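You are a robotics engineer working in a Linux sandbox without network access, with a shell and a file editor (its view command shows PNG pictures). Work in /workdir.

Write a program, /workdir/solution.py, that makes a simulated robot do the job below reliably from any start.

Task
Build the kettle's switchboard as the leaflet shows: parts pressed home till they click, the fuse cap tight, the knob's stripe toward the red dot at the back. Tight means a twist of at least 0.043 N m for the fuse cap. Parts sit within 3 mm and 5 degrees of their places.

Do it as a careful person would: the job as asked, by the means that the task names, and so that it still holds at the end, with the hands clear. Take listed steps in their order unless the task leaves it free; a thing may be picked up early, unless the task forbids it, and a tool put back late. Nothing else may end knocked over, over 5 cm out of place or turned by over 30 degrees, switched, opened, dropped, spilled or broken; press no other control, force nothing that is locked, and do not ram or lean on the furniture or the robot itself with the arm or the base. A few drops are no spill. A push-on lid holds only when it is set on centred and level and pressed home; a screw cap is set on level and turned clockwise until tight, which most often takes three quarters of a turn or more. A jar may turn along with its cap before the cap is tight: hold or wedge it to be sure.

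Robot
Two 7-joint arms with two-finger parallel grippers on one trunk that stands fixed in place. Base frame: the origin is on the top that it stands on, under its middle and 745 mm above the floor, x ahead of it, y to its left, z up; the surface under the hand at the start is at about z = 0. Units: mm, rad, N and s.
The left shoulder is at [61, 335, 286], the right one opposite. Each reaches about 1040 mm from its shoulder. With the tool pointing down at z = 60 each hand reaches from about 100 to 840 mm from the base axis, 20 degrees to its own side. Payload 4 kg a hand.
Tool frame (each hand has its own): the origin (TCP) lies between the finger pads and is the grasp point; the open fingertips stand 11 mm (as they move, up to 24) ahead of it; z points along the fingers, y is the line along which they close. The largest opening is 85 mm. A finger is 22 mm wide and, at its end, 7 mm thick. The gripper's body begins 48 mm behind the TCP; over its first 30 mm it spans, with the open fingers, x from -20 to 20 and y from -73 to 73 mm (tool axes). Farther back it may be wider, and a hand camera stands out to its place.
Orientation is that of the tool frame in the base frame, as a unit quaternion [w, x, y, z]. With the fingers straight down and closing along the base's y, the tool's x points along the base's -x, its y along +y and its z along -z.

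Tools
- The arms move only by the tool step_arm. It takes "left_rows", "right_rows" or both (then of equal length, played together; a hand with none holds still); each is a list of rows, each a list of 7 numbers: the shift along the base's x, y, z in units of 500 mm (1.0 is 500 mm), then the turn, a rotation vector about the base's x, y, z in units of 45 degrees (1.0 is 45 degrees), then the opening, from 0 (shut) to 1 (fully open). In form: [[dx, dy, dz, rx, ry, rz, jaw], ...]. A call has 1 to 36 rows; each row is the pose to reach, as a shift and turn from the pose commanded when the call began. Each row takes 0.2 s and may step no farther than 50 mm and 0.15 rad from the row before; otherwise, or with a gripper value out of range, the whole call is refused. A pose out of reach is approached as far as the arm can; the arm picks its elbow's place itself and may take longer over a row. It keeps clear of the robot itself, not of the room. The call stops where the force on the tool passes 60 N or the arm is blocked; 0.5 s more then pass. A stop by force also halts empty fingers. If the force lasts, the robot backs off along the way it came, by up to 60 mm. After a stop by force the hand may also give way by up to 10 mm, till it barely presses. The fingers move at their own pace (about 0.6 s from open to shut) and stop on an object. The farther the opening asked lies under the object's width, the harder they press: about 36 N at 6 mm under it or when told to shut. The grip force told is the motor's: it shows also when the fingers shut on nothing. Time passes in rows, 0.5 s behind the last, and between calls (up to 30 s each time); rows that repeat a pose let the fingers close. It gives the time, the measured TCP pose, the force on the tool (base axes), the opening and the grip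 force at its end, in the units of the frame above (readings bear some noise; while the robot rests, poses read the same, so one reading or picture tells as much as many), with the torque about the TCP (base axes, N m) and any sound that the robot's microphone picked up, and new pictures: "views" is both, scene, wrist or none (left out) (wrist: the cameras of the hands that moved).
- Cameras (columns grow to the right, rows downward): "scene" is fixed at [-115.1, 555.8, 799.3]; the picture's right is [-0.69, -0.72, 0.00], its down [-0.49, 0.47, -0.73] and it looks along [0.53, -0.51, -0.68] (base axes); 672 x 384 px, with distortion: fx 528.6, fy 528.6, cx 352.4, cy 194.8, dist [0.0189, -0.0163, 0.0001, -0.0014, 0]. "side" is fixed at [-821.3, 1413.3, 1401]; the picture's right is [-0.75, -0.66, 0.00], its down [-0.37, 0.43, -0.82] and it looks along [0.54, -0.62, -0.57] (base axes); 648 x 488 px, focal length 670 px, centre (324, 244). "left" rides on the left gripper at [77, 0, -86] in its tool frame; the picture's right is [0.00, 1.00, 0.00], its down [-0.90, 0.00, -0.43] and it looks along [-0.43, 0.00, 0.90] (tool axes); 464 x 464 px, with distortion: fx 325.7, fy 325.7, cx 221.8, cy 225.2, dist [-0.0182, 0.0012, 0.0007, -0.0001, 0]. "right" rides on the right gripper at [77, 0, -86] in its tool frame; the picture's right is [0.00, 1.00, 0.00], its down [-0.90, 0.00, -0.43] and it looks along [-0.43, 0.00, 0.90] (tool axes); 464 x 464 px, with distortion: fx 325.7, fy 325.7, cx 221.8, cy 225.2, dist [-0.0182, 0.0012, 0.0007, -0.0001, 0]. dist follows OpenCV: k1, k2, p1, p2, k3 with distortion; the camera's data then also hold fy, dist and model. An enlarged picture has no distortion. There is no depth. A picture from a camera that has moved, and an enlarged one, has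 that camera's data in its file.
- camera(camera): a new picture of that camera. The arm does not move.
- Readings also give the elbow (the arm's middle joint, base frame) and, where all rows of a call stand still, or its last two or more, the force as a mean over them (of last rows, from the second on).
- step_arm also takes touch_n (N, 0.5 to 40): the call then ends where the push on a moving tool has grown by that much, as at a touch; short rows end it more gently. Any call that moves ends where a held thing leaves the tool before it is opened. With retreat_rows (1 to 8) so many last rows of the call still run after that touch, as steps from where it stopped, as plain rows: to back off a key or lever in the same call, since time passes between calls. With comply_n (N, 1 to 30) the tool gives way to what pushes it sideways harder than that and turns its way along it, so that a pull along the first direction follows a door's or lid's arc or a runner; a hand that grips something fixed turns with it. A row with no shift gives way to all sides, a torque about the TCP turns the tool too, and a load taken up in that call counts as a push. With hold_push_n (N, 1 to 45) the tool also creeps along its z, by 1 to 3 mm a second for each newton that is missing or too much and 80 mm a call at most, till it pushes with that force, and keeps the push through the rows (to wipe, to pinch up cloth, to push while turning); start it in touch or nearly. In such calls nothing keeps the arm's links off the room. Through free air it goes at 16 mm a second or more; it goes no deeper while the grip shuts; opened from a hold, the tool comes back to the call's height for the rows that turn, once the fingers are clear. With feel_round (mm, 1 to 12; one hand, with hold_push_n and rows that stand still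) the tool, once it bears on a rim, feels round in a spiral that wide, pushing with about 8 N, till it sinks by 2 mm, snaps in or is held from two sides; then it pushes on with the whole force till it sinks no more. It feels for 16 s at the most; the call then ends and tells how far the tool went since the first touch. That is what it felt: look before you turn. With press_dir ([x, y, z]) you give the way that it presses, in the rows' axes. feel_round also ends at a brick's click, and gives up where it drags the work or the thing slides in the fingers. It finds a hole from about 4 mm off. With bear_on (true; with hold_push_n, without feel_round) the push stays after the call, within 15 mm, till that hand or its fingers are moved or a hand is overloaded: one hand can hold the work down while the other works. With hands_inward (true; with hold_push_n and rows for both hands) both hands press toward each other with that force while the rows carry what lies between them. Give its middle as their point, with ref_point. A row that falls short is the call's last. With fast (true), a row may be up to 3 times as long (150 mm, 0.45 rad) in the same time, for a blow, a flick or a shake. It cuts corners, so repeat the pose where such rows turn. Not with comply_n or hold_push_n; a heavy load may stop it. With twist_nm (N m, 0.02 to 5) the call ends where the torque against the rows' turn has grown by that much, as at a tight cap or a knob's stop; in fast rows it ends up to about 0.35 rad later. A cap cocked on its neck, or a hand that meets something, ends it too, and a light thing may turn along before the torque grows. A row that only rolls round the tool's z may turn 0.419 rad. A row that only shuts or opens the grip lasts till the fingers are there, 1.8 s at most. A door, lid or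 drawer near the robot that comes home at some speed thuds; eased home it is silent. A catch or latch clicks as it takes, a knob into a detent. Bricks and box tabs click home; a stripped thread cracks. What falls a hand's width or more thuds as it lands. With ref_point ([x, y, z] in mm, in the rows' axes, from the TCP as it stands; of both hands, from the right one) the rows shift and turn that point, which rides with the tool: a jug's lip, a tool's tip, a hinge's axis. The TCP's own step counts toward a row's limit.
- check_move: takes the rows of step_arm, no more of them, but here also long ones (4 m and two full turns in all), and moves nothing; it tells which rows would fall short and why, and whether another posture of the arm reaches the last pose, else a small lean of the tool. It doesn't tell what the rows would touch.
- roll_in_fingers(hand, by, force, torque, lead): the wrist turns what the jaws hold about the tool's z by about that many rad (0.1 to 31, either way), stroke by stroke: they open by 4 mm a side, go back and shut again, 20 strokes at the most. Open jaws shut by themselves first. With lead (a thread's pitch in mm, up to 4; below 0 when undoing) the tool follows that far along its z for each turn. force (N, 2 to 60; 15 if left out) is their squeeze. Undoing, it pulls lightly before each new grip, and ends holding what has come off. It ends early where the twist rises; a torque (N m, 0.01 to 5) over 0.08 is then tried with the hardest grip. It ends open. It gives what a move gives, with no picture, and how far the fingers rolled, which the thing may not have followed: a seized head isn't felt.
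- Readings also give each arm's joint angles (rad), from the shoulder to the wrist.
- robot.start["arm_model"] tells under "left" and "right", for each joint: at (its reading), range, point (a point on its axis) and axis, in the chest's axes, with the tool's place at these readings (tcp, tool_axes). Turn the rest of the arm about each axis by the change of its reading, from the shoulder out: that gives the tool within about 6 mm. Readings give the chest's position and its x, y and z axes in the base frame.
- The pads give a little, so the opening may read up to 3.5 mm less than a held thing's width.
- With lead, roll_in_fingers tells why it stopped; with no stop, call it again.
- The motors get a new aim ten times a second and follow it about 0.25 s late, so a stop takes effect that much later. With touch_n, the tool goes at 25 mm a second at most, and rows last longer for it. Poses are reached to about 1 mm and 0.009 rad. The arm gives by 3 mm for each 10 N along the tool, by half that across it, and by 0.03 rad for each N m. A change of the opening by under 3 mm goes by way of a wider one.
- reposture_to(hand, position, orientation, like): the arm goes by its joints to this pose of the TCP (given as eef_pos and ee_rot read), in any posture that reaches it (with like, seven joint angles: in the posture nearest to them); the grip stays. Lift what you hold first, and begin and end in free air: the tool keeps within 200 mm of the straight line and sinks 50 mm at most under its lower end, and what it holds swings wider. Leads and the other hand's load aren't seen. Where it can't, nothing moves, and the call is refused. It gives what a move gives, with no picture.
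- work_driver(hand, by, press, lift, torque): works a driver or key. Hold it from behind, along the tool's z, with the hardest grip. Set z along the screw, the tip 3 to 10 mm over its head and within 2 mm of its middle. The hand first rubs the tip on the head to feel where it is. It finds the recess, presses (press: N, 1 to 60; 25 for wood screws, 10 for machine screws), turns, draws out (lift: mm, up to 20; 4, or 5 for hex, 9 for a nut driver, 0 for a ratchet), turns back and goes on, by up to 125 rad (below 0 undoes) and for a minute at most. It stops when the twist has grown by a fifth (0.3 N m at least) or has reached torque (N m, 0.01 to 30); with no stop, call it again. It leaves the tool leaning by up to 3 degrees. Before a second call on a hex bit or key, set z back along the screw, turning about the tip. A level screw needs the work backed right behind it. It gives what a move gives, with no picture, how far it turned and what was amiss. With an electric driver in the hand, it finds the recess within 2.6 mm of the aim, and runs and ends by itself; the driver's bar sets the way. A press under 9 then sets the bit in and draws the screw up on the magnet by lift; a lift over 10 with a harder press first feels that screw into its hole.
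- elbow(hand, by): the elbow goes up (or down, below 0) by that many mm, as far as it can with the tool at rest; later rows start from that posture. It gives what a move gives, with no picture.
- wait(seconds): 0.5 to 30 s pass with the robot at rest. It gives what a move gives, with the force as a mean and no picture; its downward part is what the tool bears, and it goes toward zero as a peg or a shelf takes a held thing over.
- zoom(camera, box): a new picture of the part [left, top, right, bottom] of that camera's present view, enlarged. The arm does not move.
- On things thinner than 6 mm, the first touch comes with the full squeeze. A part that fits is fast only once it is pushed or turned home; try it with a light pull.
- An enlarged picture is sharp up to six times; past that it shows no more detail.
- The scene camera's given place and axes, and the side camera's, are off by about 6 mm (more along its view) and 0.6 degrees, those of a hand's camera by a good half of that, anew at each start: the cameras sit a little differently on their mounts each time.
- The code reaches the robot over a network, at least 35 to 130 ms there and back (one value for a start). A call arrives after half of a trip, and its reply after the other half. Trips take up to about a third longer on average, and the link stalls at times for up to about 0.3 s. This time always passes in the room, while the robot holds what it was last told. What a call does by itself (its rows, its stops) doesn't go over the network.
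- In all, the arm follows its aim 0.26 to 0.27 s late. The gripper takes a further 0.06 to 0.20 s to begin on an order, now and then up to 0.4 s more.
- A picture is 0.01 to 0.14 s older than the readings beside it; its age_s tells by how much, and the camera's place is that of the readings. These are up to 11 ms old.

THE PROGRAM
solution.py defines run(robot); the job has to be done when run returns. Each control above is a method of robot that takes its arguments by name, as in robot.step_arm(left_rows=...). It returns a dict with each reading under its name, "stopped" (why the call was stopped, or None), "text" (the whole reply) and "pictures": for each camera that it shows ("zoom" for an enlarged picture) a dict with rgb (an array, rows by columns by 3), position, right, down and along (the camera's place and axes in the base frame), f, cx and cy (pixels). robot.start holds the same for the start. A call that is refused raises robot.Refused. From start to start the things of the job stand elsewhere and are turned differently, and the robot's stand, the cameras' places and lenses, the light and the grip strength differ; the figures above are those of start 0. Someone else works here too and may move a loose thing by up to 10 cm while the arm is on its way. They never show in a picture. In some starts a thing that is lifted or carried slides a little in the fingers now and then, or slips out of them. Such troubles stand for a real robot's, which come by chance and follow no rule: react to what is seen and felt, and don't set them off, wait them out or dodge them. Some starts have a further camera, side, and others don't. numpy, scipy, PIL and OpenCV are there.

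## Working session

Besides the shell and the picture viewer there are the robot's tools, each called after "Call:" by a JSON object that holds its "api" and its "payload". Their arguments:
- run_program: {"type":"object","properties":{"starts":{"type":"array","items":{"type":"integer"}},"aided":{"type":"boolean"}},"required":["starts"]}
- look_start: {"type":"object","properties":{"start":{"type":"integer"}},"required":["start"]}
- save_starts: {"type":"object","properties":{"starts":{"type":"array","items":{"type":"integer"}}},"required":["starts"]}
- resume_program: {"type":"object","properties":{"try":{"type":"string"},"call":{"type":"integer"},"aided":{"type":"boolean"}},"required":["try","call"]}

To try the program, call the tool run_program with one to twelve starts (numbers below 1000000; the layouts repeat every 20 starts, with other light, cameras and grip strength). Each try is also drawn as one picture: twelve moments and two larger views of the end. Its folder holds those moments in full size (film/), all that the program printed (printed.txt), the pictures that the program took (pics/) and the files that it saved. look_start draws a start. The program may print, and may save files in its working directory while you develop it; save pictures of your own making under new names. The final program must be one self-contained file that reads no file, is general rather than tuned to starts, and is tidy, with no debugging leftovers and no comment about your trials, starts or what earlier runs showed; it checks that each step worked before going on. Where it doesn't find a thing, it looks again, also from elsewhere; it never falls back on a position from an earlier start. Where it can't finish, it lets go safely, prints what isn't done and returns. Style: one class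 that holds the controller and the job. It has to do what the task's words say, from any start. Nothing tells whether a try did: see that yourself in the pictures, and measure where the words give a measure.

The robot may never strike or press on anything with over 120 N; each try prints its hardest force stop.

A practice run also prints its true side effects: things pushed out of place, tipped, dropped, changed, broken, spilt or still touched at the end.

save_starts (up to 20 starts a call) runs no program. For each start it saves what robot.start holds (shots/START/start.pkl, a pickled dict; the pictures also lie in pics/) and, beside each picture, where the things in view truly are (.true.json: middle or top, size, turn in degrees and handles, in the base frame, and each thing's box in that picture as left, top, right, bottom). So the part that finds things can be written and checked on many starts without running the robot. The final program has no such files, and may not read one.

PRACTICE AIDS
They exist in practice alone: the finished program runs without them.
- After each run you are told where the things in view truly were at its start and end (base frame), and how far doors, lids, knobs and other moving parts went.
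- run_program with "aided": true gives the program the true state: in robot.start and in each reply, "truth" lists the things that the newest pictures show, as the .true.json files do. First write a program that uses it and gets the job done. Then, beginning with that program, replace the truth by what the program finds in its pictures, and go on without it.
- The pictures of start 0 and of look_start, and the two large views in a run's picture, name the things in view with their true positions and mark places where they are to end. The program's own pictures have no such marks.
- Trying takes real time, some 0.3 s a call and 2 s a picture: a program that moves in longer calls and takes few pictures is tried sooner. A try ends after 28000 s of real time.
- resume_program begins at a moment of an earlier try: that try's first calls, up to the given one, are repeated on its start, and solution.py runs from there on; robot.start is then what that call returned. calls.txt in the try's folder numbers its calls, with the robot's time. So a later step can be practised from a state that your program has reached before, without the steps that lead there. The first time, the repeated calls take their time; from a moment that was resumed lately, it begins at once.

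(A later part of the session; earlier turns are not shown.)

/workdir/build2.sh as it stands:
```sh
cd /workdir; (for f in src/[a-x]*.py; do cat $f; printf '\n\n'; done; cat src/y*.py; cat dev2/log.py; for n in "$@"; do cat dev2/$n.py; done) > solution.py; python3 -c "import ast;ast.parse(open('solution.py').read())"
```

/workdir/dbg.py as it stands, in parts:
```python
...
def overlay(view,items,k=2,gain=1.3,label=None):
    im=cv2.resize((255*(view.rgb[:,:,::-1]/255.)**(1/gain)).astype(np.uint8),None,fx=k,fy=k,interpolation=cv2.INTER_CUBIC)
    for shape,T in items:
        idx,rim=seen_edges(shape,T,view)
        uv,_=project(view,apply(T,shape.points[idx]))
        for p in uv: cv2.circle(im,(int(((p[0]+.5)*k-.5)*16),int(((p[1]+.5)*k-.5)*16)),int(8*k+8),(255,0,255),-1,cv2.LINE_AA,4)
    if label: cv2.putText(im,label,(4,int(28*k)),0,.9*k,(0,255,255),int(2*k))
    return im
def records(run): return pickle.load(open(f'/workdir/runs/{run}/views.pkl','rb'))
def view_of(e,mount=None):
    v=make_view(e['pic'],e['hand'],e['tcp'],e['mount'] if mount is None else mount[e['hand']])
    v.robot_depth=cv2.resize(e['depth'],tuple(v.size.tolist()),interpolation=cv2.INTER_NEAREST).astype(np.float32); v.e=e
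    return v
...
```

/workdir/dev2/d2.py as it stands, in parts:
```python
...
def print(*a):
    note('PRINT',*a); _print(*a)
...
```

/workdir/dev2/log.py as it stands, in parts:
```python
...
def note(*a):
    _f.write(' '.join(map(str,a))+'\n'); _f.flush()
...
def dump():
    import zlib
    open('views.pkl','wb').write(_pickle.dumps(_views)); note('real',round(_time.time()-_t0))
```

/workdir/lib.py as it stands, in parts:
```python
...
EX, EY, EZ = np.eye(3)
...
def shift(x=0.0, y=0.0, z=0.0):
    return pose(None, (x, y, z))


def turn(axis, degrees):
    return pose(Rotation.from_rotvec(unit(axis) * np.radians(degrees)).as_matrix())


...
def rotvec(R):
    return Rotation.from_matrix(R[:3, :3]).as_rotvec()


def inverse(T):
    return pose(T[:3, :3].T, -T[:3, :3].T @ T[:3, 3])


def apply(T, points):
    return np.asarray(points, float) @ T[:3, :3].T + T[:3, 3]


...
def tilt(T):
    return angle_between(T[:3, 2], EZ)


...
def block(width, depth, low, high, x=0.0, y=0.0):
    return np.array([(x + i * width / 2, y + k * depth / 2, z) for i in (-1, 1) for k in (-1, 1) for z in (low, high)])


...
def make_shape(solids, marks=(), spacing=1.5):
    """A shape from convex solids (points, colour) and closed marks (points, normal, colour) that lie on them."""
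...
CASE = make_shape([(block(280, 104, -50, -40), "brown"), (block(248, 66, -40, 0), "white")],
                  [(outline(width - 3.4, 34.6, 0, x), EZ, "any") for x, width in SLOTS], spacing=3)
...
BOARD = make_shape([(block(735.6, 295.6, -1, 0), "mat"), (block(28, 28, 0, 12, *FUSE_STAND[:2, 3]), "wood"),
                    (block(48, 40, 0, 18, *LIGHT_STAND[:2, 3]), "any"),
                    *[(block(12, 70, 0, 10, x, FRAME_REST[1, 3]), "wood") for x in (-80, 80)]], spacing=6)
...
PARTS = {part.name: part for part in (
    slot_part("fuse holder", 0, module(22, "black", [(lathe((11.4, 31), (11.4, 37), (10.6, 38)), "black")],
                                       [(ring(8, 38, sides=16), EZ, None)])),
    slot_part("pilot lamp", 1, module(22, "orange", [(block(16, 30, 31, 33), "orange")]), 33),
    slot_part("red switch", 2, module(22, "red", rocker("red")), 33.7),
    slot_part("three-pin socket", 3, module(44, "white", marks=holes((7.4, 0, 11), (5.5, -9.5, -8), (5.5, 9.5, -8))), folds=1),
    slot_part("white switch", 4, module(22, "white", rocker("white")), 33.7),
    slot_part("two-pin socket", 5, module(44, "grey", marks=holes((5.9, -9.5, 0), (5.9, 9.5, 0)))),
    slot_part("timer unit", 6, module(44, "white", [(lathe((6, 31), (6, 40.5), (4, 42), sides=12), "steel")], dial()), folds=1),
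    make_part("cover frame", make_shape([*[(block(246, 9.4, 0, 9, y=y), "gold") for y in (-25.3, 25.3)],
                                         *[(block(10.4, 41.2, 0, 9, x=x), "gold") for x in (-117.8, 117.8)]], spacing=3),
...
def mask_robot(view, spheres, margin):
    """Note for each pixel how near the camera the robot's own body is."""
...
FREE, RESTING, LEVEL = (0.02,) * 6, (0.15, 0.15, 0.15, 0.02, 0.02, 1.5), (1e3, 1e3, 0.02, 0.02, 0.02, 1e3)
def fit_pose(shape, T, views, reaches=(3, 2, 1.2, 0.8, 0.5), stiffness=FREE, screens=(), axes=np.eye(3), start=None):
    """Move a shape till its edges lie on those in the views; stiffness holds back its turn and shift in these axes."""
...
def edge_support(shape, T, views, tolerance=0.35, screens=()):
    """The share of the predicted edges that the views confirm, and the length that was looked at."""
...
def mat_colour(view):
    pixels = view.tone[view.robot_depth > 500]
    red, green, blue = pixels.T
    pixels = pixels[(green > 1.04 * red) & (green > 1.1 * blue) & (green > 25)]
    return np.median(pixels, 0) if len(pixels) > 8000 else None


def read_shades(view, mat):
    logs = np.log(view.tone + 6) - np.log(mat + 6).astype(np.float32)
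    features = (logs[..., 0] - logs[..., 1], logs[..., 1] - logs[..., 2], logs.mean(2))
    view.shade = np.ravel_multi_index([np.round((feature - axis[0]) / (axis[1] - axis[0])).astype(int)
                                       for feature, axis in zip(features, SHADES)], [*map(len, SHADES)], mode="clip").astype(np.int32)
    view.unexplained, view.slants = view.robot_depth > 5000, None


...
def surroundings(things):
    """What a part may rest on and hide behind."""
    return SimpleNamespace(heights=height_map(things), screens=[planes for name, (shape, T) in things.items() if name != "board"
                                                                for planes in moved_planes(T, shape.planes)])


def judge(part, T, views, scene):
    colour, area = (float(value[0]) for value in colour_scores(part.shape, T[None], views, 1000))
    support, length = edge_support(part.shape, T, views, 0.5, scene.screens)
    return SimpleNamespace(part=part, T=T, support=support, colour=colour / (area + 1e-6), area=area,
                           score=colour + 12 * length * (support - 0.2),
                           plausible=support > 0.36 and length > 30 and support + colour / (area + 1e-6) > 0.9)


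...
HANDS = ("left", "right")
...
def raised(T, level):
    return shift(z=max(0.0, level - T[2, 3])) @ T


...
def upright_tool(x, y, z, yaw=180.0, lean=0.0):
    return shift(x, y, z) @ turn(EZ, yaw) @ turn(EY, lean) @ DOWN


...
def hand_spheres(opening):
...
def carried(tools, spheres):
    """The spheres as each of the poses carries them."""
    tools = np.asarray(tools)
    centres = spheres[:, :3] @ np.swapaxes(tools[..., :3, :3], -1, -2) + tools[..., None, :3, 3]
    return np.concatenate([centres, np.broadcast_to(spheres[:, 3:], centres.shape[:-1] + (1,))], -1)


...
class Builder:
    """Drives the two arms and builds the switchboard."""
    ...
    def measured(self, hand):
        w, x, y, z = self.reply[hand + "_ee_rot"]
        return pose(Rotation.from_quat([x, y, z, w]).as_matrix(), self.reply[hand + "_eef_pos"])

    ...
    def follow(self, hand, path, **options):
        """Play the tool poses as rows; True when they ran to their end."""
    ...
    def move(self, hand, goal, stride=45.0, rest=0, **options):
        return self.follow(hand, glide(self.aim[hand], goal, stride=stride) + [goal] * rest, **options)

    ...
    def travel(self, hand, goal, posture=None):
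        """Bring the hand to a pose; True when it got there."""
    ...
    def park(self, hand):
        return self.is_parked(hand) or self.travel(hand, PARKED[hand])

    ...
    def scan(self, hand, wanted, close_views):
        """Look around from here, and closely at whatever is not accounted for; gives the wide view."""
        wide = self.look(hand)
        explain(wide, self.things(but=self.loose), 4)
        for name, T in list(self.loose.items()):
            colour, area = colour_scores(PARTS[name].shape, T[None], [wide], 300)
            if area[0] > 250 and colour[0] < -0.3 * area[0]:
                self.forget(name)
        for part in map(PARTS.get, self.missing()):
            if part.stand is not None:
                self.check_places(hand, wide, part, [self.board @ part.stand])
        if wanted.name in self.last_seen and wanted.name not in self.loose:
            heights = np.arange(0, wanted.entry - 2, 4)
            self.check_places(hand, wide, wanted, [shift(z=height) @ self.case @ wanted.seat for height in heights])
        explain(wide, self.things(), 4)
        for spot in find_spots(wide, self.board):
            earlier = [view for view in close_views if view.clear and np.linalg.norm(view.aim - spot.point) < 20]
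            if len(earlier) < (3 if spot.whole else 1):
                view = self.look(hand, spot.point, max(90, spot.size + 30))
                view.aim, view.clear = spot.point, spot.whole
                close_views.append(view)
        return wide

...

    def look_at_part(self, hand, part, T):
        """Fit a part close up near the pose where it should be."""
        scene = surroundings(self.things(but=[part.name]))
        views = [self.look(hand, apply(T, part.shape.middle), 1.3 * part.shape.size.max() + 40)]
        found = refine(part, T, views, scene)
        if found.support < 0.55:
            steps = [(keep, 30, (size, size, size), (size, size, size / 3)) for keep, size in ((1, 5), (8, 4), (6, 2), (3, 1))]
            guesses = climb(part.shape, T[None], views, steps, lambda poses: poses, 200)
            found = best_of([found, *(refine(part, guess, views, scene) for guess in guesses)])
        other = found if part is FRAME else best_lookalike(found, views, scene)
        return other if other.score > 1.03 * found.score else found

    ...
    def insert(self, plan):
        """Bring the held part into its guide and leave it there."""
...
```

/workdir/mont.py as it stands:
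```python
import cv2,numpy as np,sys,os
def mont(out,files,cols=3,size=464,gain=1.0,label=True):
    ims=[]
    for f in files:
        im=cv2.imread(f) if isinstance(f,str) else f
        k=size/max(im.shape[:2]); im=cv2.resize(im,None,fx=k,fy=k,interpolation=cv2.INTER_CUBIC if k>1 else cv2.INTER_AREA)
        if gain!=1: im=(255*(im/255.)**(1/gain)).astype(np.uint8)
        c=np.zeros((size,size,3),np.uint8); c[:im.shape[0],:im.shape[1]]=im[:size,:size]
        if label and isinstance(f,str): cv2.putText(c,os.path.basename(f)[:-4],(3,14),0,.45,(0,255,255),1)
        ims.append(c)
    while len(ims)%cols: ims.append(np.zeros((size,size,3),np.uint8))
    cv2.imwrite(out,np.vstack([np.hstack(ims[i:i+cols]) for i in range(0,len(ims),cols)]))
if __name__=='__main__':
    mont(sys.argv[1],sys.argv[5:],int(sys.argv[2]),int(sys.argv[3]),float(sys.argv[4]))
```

View /tmp/a.png

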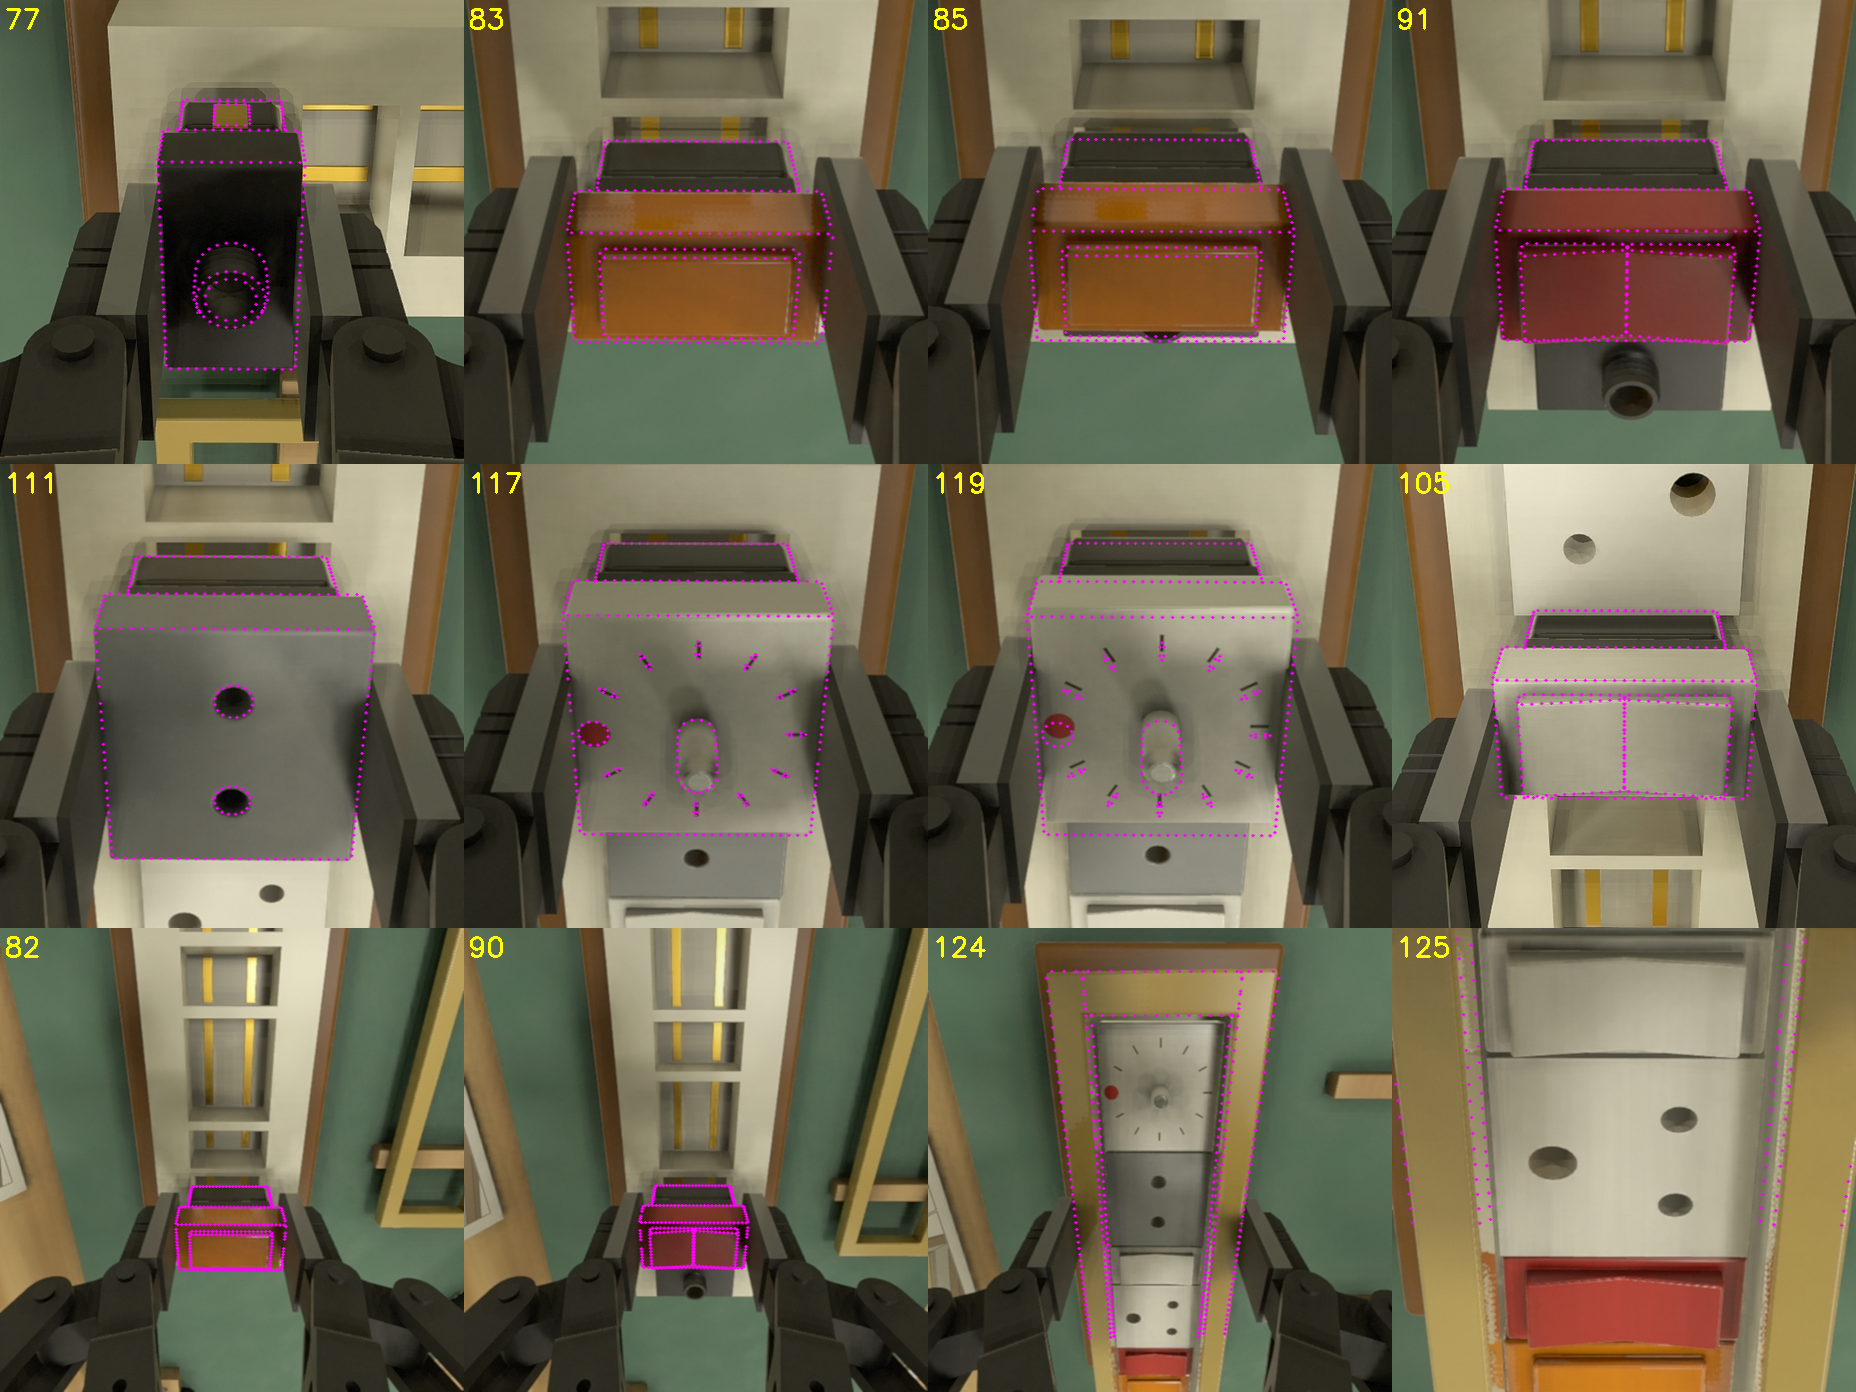

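```bash
cd /workdir; cat > /tmp/v1.py <<'EOF'
from dbg import *
ims=[]
board=shift(340.4,-9.8,9)@turn(EZ,-90)
for run in ('019_start0','019_start1'):
  R=records(run)
  mat={h:mat_colour(view_of([e for e in R if e['hand']==h][0])) for h in HANDS}
  n=0
  for i,e in enumerate(R):
    if e['who']=='check_places' and e['point'][1]>200 and n<4:
        n+=1
        v=view_of(e); read_shades(v,mat[v.hand]); part=PARTS['fuse']; T=board@part.stand
        sc=surroundings({'board':(BOARD,board),'case':(CASE,e['case'])})
        f=judge(part,fit_pose(part.shape,T,[v],(2.5,1.5,1,.7),LEVEL,sc.screens),[v],sc)
        print(i,f.support,f.colour,f.area,edge_support(part.shape,f.T,[v],.5),f.T[:3,3])
        ims.append(overlay(v,[(part.shape,f.T)],1,1.3,str(i)))
R=records('019_start0')
for i,e in enumerate(R):
    if e['who']=='scan' and i>130 and e['point'] is not None and min(np.linalg.norm(e['point'][:2]-p) for p in ((245,-166),(236,111),(205,391),(201,82)))<25 and len(ims)<12: ims.append(overlay(view_of(e),[],1,1.3,str(i)))
cv2.imwrite('/tmp/a.png',cv2.resize(np.vstack([np.hstack(ims[k:k+4]) for k in (0,4,8)]),None,fx=.75,fy=.75))
EOF
cat > py.sh <<'EOF'
cd /workdir; python3 -c "import sys; sys.argv=sys.argv[1:]; sys.path.insert(0,'/workdir'); exec(compile(open(sys.argv[0]).read(),sys.argv[0],'exec'))" "$@"
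EOF
sh py.sh /tmp/v1.py
```

```text
9 0.6769807549072195 0.16090172335692463 84.02166380089523 (np.float64(0.6769807549072195), np.float64(36.402650815005444)) [435.698 300.445   9.   ]
19 0.4874720397970859 0.14577034649958587 128.65755075471864 (np.float64(0.4874720397970859), np.float64(52.75675779316886)) [434.998 300.488   9.   ]
131 0.7437888978411574 0.12836380459721836 80.28347715702961 (np.float64(0.7437888978411574), np.float64(35.85429564034555)) [435.039 300.099   9.   ]
135 0.5078102327808542 0.079203069065888 129.62417472152245 (np.float64(0.5078102327808542), np.float64(52.97801153588229)) [434.738 300.512   9.   ]
9 0.7028080856383048 -0.1852296398928481 82.52908798927962 (np.float64(0.7028080856383048), np.float64(35.999702938427724)) [434.515 300.231   9.   ]
18 0.5406635143936573 0.13417567988183718 128.9147734110633 (np.float64(0.5406635143936573), np.float64(52.79536923567093)) [435.075 299.844   9.   ]
133 0.6563036586490634 -0.15163635107372114 80.28633138984573 (np.float64(0.6563036586490634), np.float64(35.851026100751525)) [434.714 300.031   9.   ]
136 0.5596951723294424 0.16168201500449425 129.59576468619284 (np.float64(0.5596951723294424), np.float64(52.99273909812744)) [434.791 300.029   9.   ]
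```

View /tmp/a.png

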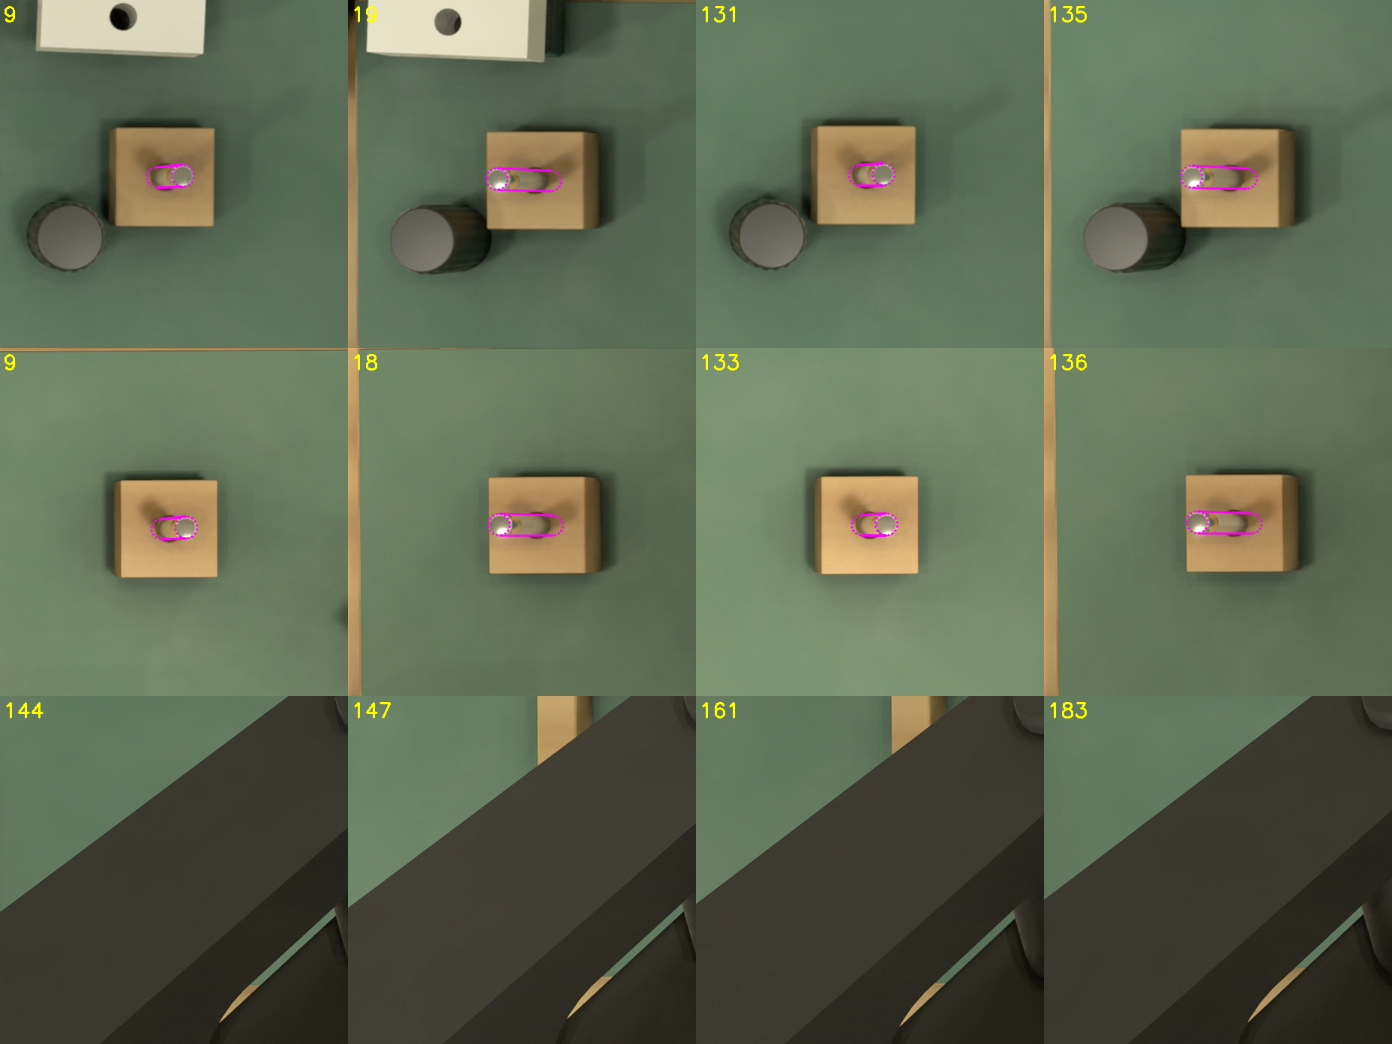

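```bash
cd /workdir; cat > /tmp/v1.py <<'EOF'
from dbg import *
ims=[]
R=records('019_start0')+records('019_start1')
W=[e for e in R if e['size'] is None]
print(sorted({round(e['width']) for e in W}))
for w in (85,60,45,40,24,22):
    e=min(W,key=lambda e:abs(e['width']-w)+1e-3*(e['who']!='scan'))
    v=view_of(e); v.robot_depth[:]=1e4
    f=hand_spheres(min(85,e['width'])); mask_robot(v,carried(v.tool,f[f[:,2]>-95]),0)
    im=overlay(v,[],1,1.8,str(e['width']))
    m=(v.robot_depth<5000).astype(np.uint8); c,_=cv2.findContours(m,cv2.RETR_LIST,cv2.CHAIN_APPROX_NONE); cv2.drawContours(im,c,-1,(255,0,255),1)
    ims.append(im[140:])
cv2.imwrite('/tmp/a.png',np.vstack([np.hstack(ims[k:k+3]) for k in (0,3)]))
EOF
sh py.sh /tmp/v1.py
```

```text
[13, 22, 24, 40, 45, 46, 60, 85, 86]
```

View /tmp/a.png

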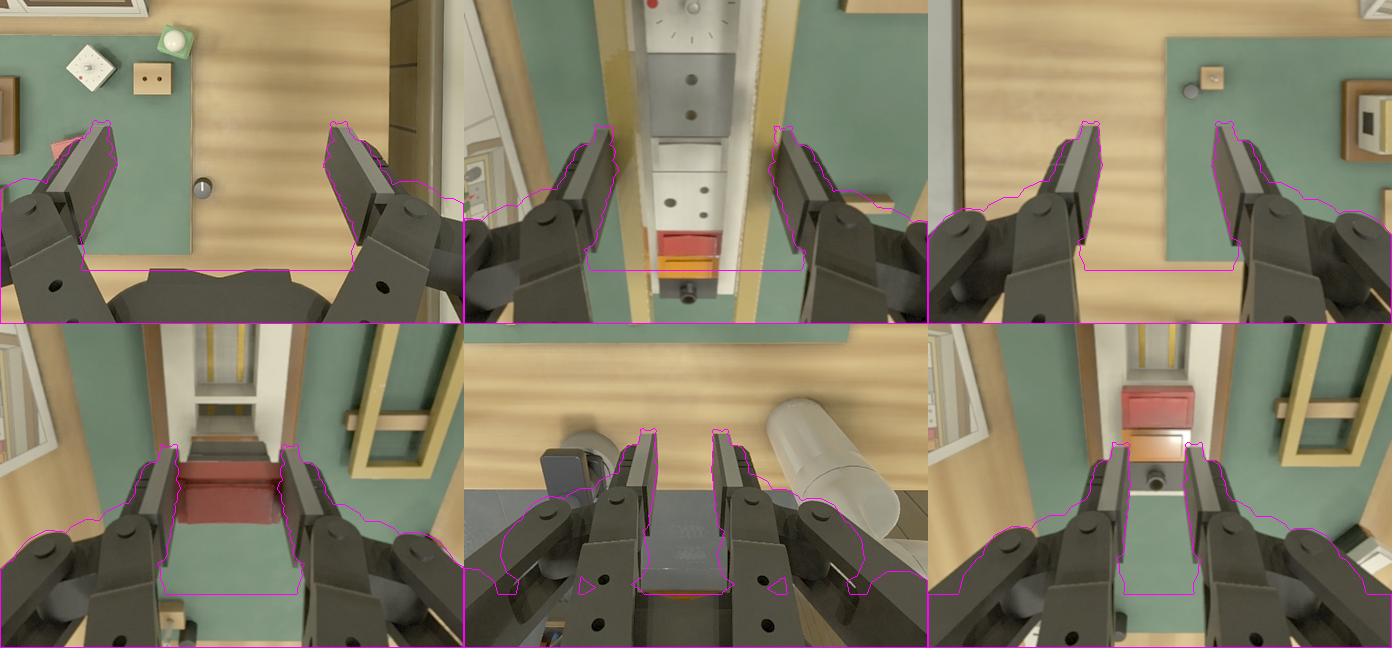

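```bash
cd /workdir; cat > /tmp/v2.py <<'EOF'
from dbg import *
import lib
items=[]
for run in ('019_start0','019_start1'):
  R=records(run); first={}
  for i,e in enumerate(R):
    if e['who']=='sight' and e['held'][0]!='cover frame':
        name,T=e['held']
        first.setdefault(name,[T,0])
        if e['size'] and not first[name][1]:
            first[name][1]=1; v=view_of(e); items.append((name,v,v.tool@first[name][0],'hand'))
    if e['who']=='look_at_part' and e['size']<100:
        for name,T in e['loose'].items():
            if name!='fuse' and np.linalg.norm(apply(T,PARTS[name].shape.middle)-e['point'])<1 and tilt(T)<.1: items.append((name,view_of(e),T,'table'))
pickle.dump(items,open('/tmp/items.pkl','wb'))
def variant(name,a,b,top):
    sh=PARTS[name].shape; w=sh.size[0]; S=list(sh.solids)
    S[1]=(block(w-2*a,40-2*a,20+a,31-a),S[1][1])
    S[0]=(np.vstack([block(w-6.4-2*b,31.6-2*b,0,0),block(w-4-2*b,34-2*b,1.2,20+a)]),'black')
    S[2:]=[(np.c_[p[:,:2]-top*np.sign(np.round(p[:,:2],3))*(name in('pilot lamp','red switch','white switch')),np.where(p[:,2]<31.1,31-a,p[:,2]-top)],c) for p,c in S[2:]]
    return make_shape(S,sh.marks)
for a,b,top in ((0,0,0),(.2,0,.1),(.3,0,.2),(.4,0,.3),(.4,.2,.3),(.5,.2,.3)):
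    out={}; sup=[]
    for name,v,T,kind in items:
        sh=variant(name,a,b,top)
        F=fit_pose(sh,T,[v],(2.5,1.5,1,.7,.5),(8,8,8,.02,.02,.02),(),v.tool[:3,:3])
        out.setdefault(name,[]).append(round(float(F[2,3]-T[2,3]),1)); sup.append(edge_support(sh,F,[v],.3)[0])
    print(a,b,top,round(np.mean(sup),3),np.round(np.mean(sum(out.values(),[])),2),np.round(np.std(sum(out.values(),[])),2),list(out.values()))
EOF
sh py.sh /tmp/v2.py
```

```text
0 0 0 0.676 -0.91 1.21 [[-0.0, -1.5, -1.1, -1.6], [-2.5, -2.3, -2.2, -2.1], [-0.1, -1.8, -1.3, -2.4], [0.5, 0.3, -0.3, 3.0], [-1.5, -1.6, -1.8, -1.1], [-1.0, -0.9, 1.2], [-0.6, -0.6, -1.2, -0.1]]
0.2 0 0.1 0.662 0.57 0.99 [[2.4, -0.4, 0.5, -0.5], [0.6, -0.4, 0.9, -0.7], [1.7, -0.5, 0.2, -1.3], [2.1, 1.3, 1.3, 3.1], [0.7, 0.1, 0.3, 0.4], [0.1, 0.3, 1.8], [0.8, 0.6, -0.0, 0.1]]
0.3 0 0.2 0.642 1.27 1.11 [[3.1, -0.3, 1.4, 0.1], [1.7, -0.6, 2.0, 0.3], [2.8, -0.0, 1.4, -0.7], [3.0, 1.9, 2.2, 3.5], [2.0, 1.1, 1.5, 1.2], [0.7, 0.7, 2.1], [1.5, 1.0, 0.7, 0.1]]
0.4 0 0.3 0.621 1.94 1.17 [[3.9, -0.1, 2.2, 0.7], [2.6, -0.3, 3.0, 1.5], [3.6, 1.2, 2.5, -0.3], [3.8, 2.5, 3.0, 3.0], [3.0, 1.5, 2.6, 2.0], [1.1, 1.3, 2.4], [2.3, 1.6, 1.5, 0.3]]
0.4 0.2 0.3 0.642 1.97 1.07 [[3.9, 0.2, 2.2, 0.9], [2.6, 0.5, 3.0, 0.8], [3.6, 1.0, 2.4, 0.2], [3.8, 2.5, 3.0, 2.7], [3.0, 1.1, 2.5, 2.0], [1.4, 1.3, 2.7], [2.3, 1.6, 1.5, 0.6]]
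0.5 0.2 0.3 0.609 2.53 1.27 [[4.9, 0.5, 3.0, 1.5], [3.2, 0.8, 3.7, 2.0], [4.4, 1.1, 3.1, 0.7], [4.7, 3.1, 3.9, 1.8], [3.9, 0.8, 3.4, 2.9], [1.8, 1.7, 3.0], [3.1, 2.3, 2.3, 0.8]]
```

```bash
cd /workdir; cat > dev2/d3.py <<'EOF'
def run(robot):
    b=Builder(robot); h='left'; T=upright_tool(380,20,150,90)
    for k in HANDS: b.move(k,raised(b.aim[k],330))
    b.park('right'); b.travel(h,T)
    def err(tag): 
        M=b.measured(h); A=b.aim[h]; note('E',tag,np.round(M[:3,3]-A[:3,3],1).tolist(),np.round(np.degrees(rotvec(M@inverse(A))),2).tolist())
    for i in range(4):
        b.move(h,shift(z=-12)@T,stride=1.5,touch_n=5); err('down'); b.move(h,T,stride=6); err('up')
    for i in range(4):
        b.move(h,shift(z=-12)@T,stride=1.5,rest=3); err('down rest'); b.move(h,T,stride=6,rest=3); err('up rest')
    for i in range(1,8): b.move(h,shift(y=.3*i)@T); err('micro y')
    for i in range(1,8): b.move(h,shift(y=2.1,z=-1.5*i)@T); err('step z')
    for i in range(3): b.follow(h,[b.aim[h]]*2); err('still')
    for i in range(1,6): b.move(h,shift(y=2.1,z=-10.5,x=.03*i)@T); err('nano')
    for i in range(4):
        b.move(h,shift(z=-12)@T,stride=.5); err('down slow'); b.move(h,T,stride=6); err('up')
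EOF
sh build2.sh d3; grep -E '^>>|PRINT|real' runs/019_start1/log.txt | cut -c1-170 | awk '/fit ====/{n++} n<8' | grep -v sight_case
```

```text
>> survey board [340.1, -9.7, 9.0] tilt 0.0 yaw -90.1 case [379.8, -9.9, 59.0] tilt 0.0 yaw -90.0 leaflet [514.8, -110.0, 0.0] tilt 0.0 yaw -90.0
>> search fuse holder cover frame [254.7, -10.1, 17.9] tilt 0.5 yaw -90.0; three-pin socket [355.1, 353.8, 9.0] tilt 0.0 yaw 90.7; two-pin socket [176.9, 26.8, 6.3] tilt 
>> plan fuse holder right cost 0.20 w 40 spare 18 grasp [0.0, 0.0, 40.5] r[0.0, 0.0, 0.0] slant 0 seat [379.9, 90.9, 49.0] tilt 0.0 yaw -90.0
>> look_at_part fuse holder sup 0.66 col 0.87 [408.6, 220.8, 9.0] tilt 0.0 yaw -132.7 moved [0.8 0.2]
>> sight_held [-0.43, 0.16, -40.9] r[0.0, -0.1, -0.0] sure True at [379.7, 91.2, 101.3] tilt 0.2 yaw -90.2
>> sight_held [0.23, -0.16, -40.9] r[0.0, -0.0, -0.0] sure True at [379.6, 89.7, 62.9] tilt 0.5 yaw -89.8
>> look_at_part fuse holder sup 0.79 col 0.84 [380.2, 91.3, 38.9] tilt 0.9 yaw -89.7 moved [0.7 1. ]
>> fit ========== fuse holder done
>> plan pilot lamp right cost 0.53 w 40 spare 18 grasp [7.0, 0.0, 40.5] r[0.0, 0.0, 0.0] slant 0 seat [379.5, 68.9, 49.0] tilt 0.0 yaw -90.2
>> look_at_part pilot lamp sup 0.76 col 0.85 [403.5, -189.5, 9.0] tilt 0.0 yaw -75.2 moved [1.  0.6]
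>> sight_held [-8.12, 0.16, -43.28] r[0.0, 4.2, -0.0] sure False at [378.8, 70.3, 99.8] tilt 4.0 yaw -89.8
>> sight_held [-7.56, -0.0, -43.14] r[0.0, 3.0, -0.0] sure False at [380.0, 67.6, 62.9] tilt 1.0 yaw -90.1
>> look_at_part pilot lamp sup 0.78 col 0.64 [380.5, 69.3, 38.9] tilt 1.9 yaw -89.9 moved [1.  1.9]
>> fit ========== pilot lamp done
>> plan red switch left cost 0.64 w 40 spare 18 grasp [7.0, -0.0, 40.5] r[0.0, 0.0, 180.0] slant 0 seat [380.0, 45.7, 49.0] tilt 0.0 yaw -90.3
>> look_at_part red switch sup 0.58 col 0.85 [280.5, -250.8, 9.0] tilt 0.0 yaw -62.4 moved [0.4 0.2]
>> sight_held [7.72, 0.12, -40.69] r[-0.1, 0.0, 180.0] sure True at [378.5, 47.2, 99.3] tilt 0.3 yaw -90.3
>> sight_held [7.81, 0.39, -40.7] r[-0.1, -0.0, 180.0] sure True at [380.5, 44.6, 65.4] tilt 0.4 yaw -89.7
>> look_at_part red switch sup 0.63 col 0.61 [380.0, 44.0, 38.9] tilt 3.6 yaw -89.7 moved [2.1 3.6]
>> fit ========== red switch done
>> plan three-pin socket left cost 0.30 w 40 spare 18 grasp [0.0, 0.0, 40.5] r[0.0, 0.0, 180.0] slant 0 seat [379.7, 12.5, 49.0] tilt 0.0 yaw -90.1
>> look_at_part three-pin socket sup 0.91 col 0.81 [355.4, 354.1, 9.0] tilt 0.0 yaw 90.1 moved [0.5 0.6]
>> sight_held [0.38, 0.47, -45.09] r[0.8, -0.0, -180.0] sure False at [378.1, 10.8, 98.5] tilt 0.6 yaw -90.0
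>> sight_held [-0.05, 0.49, -44.69] r[-0.1, -0.0, -180.0] sure False at [379.7, 11.6, 63.6] tilt 0.6 yaw -90.4
>> look_at_part three-pin socket sup 0.94 col 0.80 [379.8, 12.9, 39.0] tilt 0.1 yaw -90.4 moved [0.4 0.4]
>> fit ========== three-pin socket done
>> plan white switch right cost 0.63 w 40 spare 18 grasp [7.0, 0.0, 40.5] r[0.0, 0.0, 0.0] slant 0 seat [379.7, -21.2, 49.0] tilt 0.0 yaw -90.1
>> look_at_part white switch sup 0.70 col 0.87 [213.1, 225.1, 9.0] tilt 0.0 yaw -34.8 moved [0.9 0.7]
>> sight_held [-7.23, -0.08, -41.2] r[0.0, 0.0, -0.0] sure True at [380.2, -23.0, 103.4] tilt 0.2 yaw -89.8
>> sight_held [-7.07, 0.07, -41.21] r[0.0, 0.0, -0.0] sure True at [379.5, -20.0, 61.8] tilt 0.2 yaw -90.2
>> look_at_part white switch sup 0.61 col 0.73 [380.0, -21.1, 38.9] tilt 1.1 yaw -90.2 moved [0.3 1.1]
>> fit ========== white switch done
>> plan two-pin socket right cost 0.75 w 40 spare 18 grasp [4.11, -0.0, 40.85] r[23.5, -0.0, 178.5] slant 25 seat [379.7, -54.9, 49.0] tilt 0.0 yaw 89.8
>> look_at_part two-pin socket sup 0.78 col 0.82 [177.3, 27.6, 5.9] tilt 20.8 yaw 81.4 moved [1.  1.5]
>> sight_held [-5.0, -0.1, -42.61] r[-21.2, -0.0, -178.7] sure False at [380.5, -56.5, 100.3] tilt 1.2 yaw 89.7
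>> sight_held [-6.92, 0.02, -46.29] r[-23.2, -0.0, -178.5] sure False at [379.0, -54.8, 57.8] tilt 1.2 yaw 90.2
>> sight_held [-7.09, -0.02, -46.31] r[23.6, 0.0, 178.4] sure False at [379.2, -53.5, 60.3] tilt 0.1 yaw 89.8
>> look_at_part two-pin socket sup 0.63 col 0.77 [380.1, -56.3, 39.0] tilt 2.7 yaw -90.3 moved [1.5 2.7]
>> fit ========== two-pin socket done
>> plan timer unit left cost 0.76 w 40 spare 18 grasp [4.11, -0.0, 40.85] r[23.5, -0.0, 178.5] slant 15 seat [379.7, -99.4, 49.0] tilt 0.0 yaw -90.2
>> look_at_part timer unit sup 0.81 col 0.84 [130.6, -258.4, -0.0] tilt 0.0 yaw -9.9 moved [0.1 0.1]
>> sight_held [-6.6, 0.38, -41.02] r[-23.1, -0.0, -178.5] sure True at [378.6, -103.4, 102.4] tilt 0.3 yaw -89.9
>> sight_held [-6.47, 0.44, -41.02] r[-23.2, -0.1, -178.4] sure True at [380.0, -97.2, 63.0] tilt 0.4 yaw -90.3
>> look_at_part timer unit sup 0.88 col 0.79 [379.9, -99.2, 38.9] tilt 0.9 yaw -90.2 moved [0.2 0.9]
>> fit ========== timer unit done
>> plan cover frame left cost 0.54 w 60 spare 18 grasp [40.0, -0.0, 19.4] r[0.0, 0.0, 180.0] slant 1 seat [379.9, -9.5, 62.0] tilt 0.0 yaw -90.1
>> look_at_part cover frame sup 0.65 col 0.91 [255.2, -9.4, 18.1] tilt 3.5 yaw -90.0 moved [0.9 4. ]
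>> sight_held [39.4, 0.53, -18.66] r[-1.2, -0.0, 179.8] sure False at [380.5, -13.2, 104.4] tilt 0.8 yaw -90.3
>> sight_held [39.35, 0.38, -19.4] r[-0.1, -0.0, 179.6] sure False at [380.9, -9.1, 72.5] tilt 0.9 yaw -90.5
>> look_at_part cover frame sup 0.68 col 0.70 [380.1, -9.7, 59.0] tilt 4.7 yaw -90.1 moved [0.5 4.7]
```

Call:
{"api": "run_program", "payload": {"starts": [0], "aided": true}}

```text
start 0: the program ran to its end; ended at 101 s after 59 calls; force stops 0; side effects: none; picture: runs/020_start0/film.png
truly, at the start (base frame, mm): fuse middle [435.0, 300.0, 27.0], turned -90.0 degrees; fuse holder middle [531.0, 170.0, 19.0], turned -51.0 degrees; pilot lamp middle [224.0, -214.0, 26.0], turned -64.0 degrees; red switch middle [342.0, -228.0, 26.0], turned 14.0 degrees; three-pin socket middle [489.0, 315.0, 25.0], turned 88.0 degrees; white switch middle [198.0, 206.0, 26.0], turned -34.0 degrees; two-pin socket middle [483.0, 385.0, 16.0], turned 70.0 degrees; timer unit middle [443.0, -255.0, 30.0], turned 48.0 degrees; cover frame middle [255.0, -10.0, 24.0], turned -90.0 degrees; fuse cap middle [418.0, 328.0, 20.0], turned -97.0 degrees; timer knob middle [283.0, -394.0, 9.0], turned -89.0 degrees; night light middle [476.0, -362.0, 34.0], turned -108.0 degrees; switchboard case middle [380.0, -10.0, 34.0], turned -90.0 degrees; green work board middle [340.0, -10.0, 14.0], turned -90.0 degrees; leaflet middle [610.0, -110.0, 133.0], turned -90.0 degrees
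truly, at the end (base frame, mm): fuse middle [435.0, 300.0, 27.0], turned -90.0 degrees; fuse holder middle [531.0, 170.0, 19.0], turned -51.0 degrees; pilot lamp middle [224.0, -214.0, 26.0], turned -64.0 degrees; red switch middle [342.0, -228.0, 26.0], turned 14.0 degrees; three-pin socket middle [489.0, 315.0, 25.0], turned 88.0 degrees; two-pin socket middle [483.0, 385.0, 16.0], turned 70.0 degrees; timer unit middle [443.0, -255.0, 30.0], turned 48.0 degrees; cover frame middle [255.0, -10.0, 24.0], turned -90.0 degrees; fuse cap middle [418.0, 328.0, 20.0], turned -97.0 degrees; timer knob middle [283.0, -394.0, 9.0], turned -89.0 degrees; night light middle [476.0, -362.0, 34.0], turned -108.0 degrees; switchboard case middle [380.0, -10.0, 34.0], turned -90.0 degrees; green work board middle [340.0, -10.0, 14.0], turned -90.0 degrees; leaflet middle [610.0, -110.0, 133.0], turned -90.0 degrees
```

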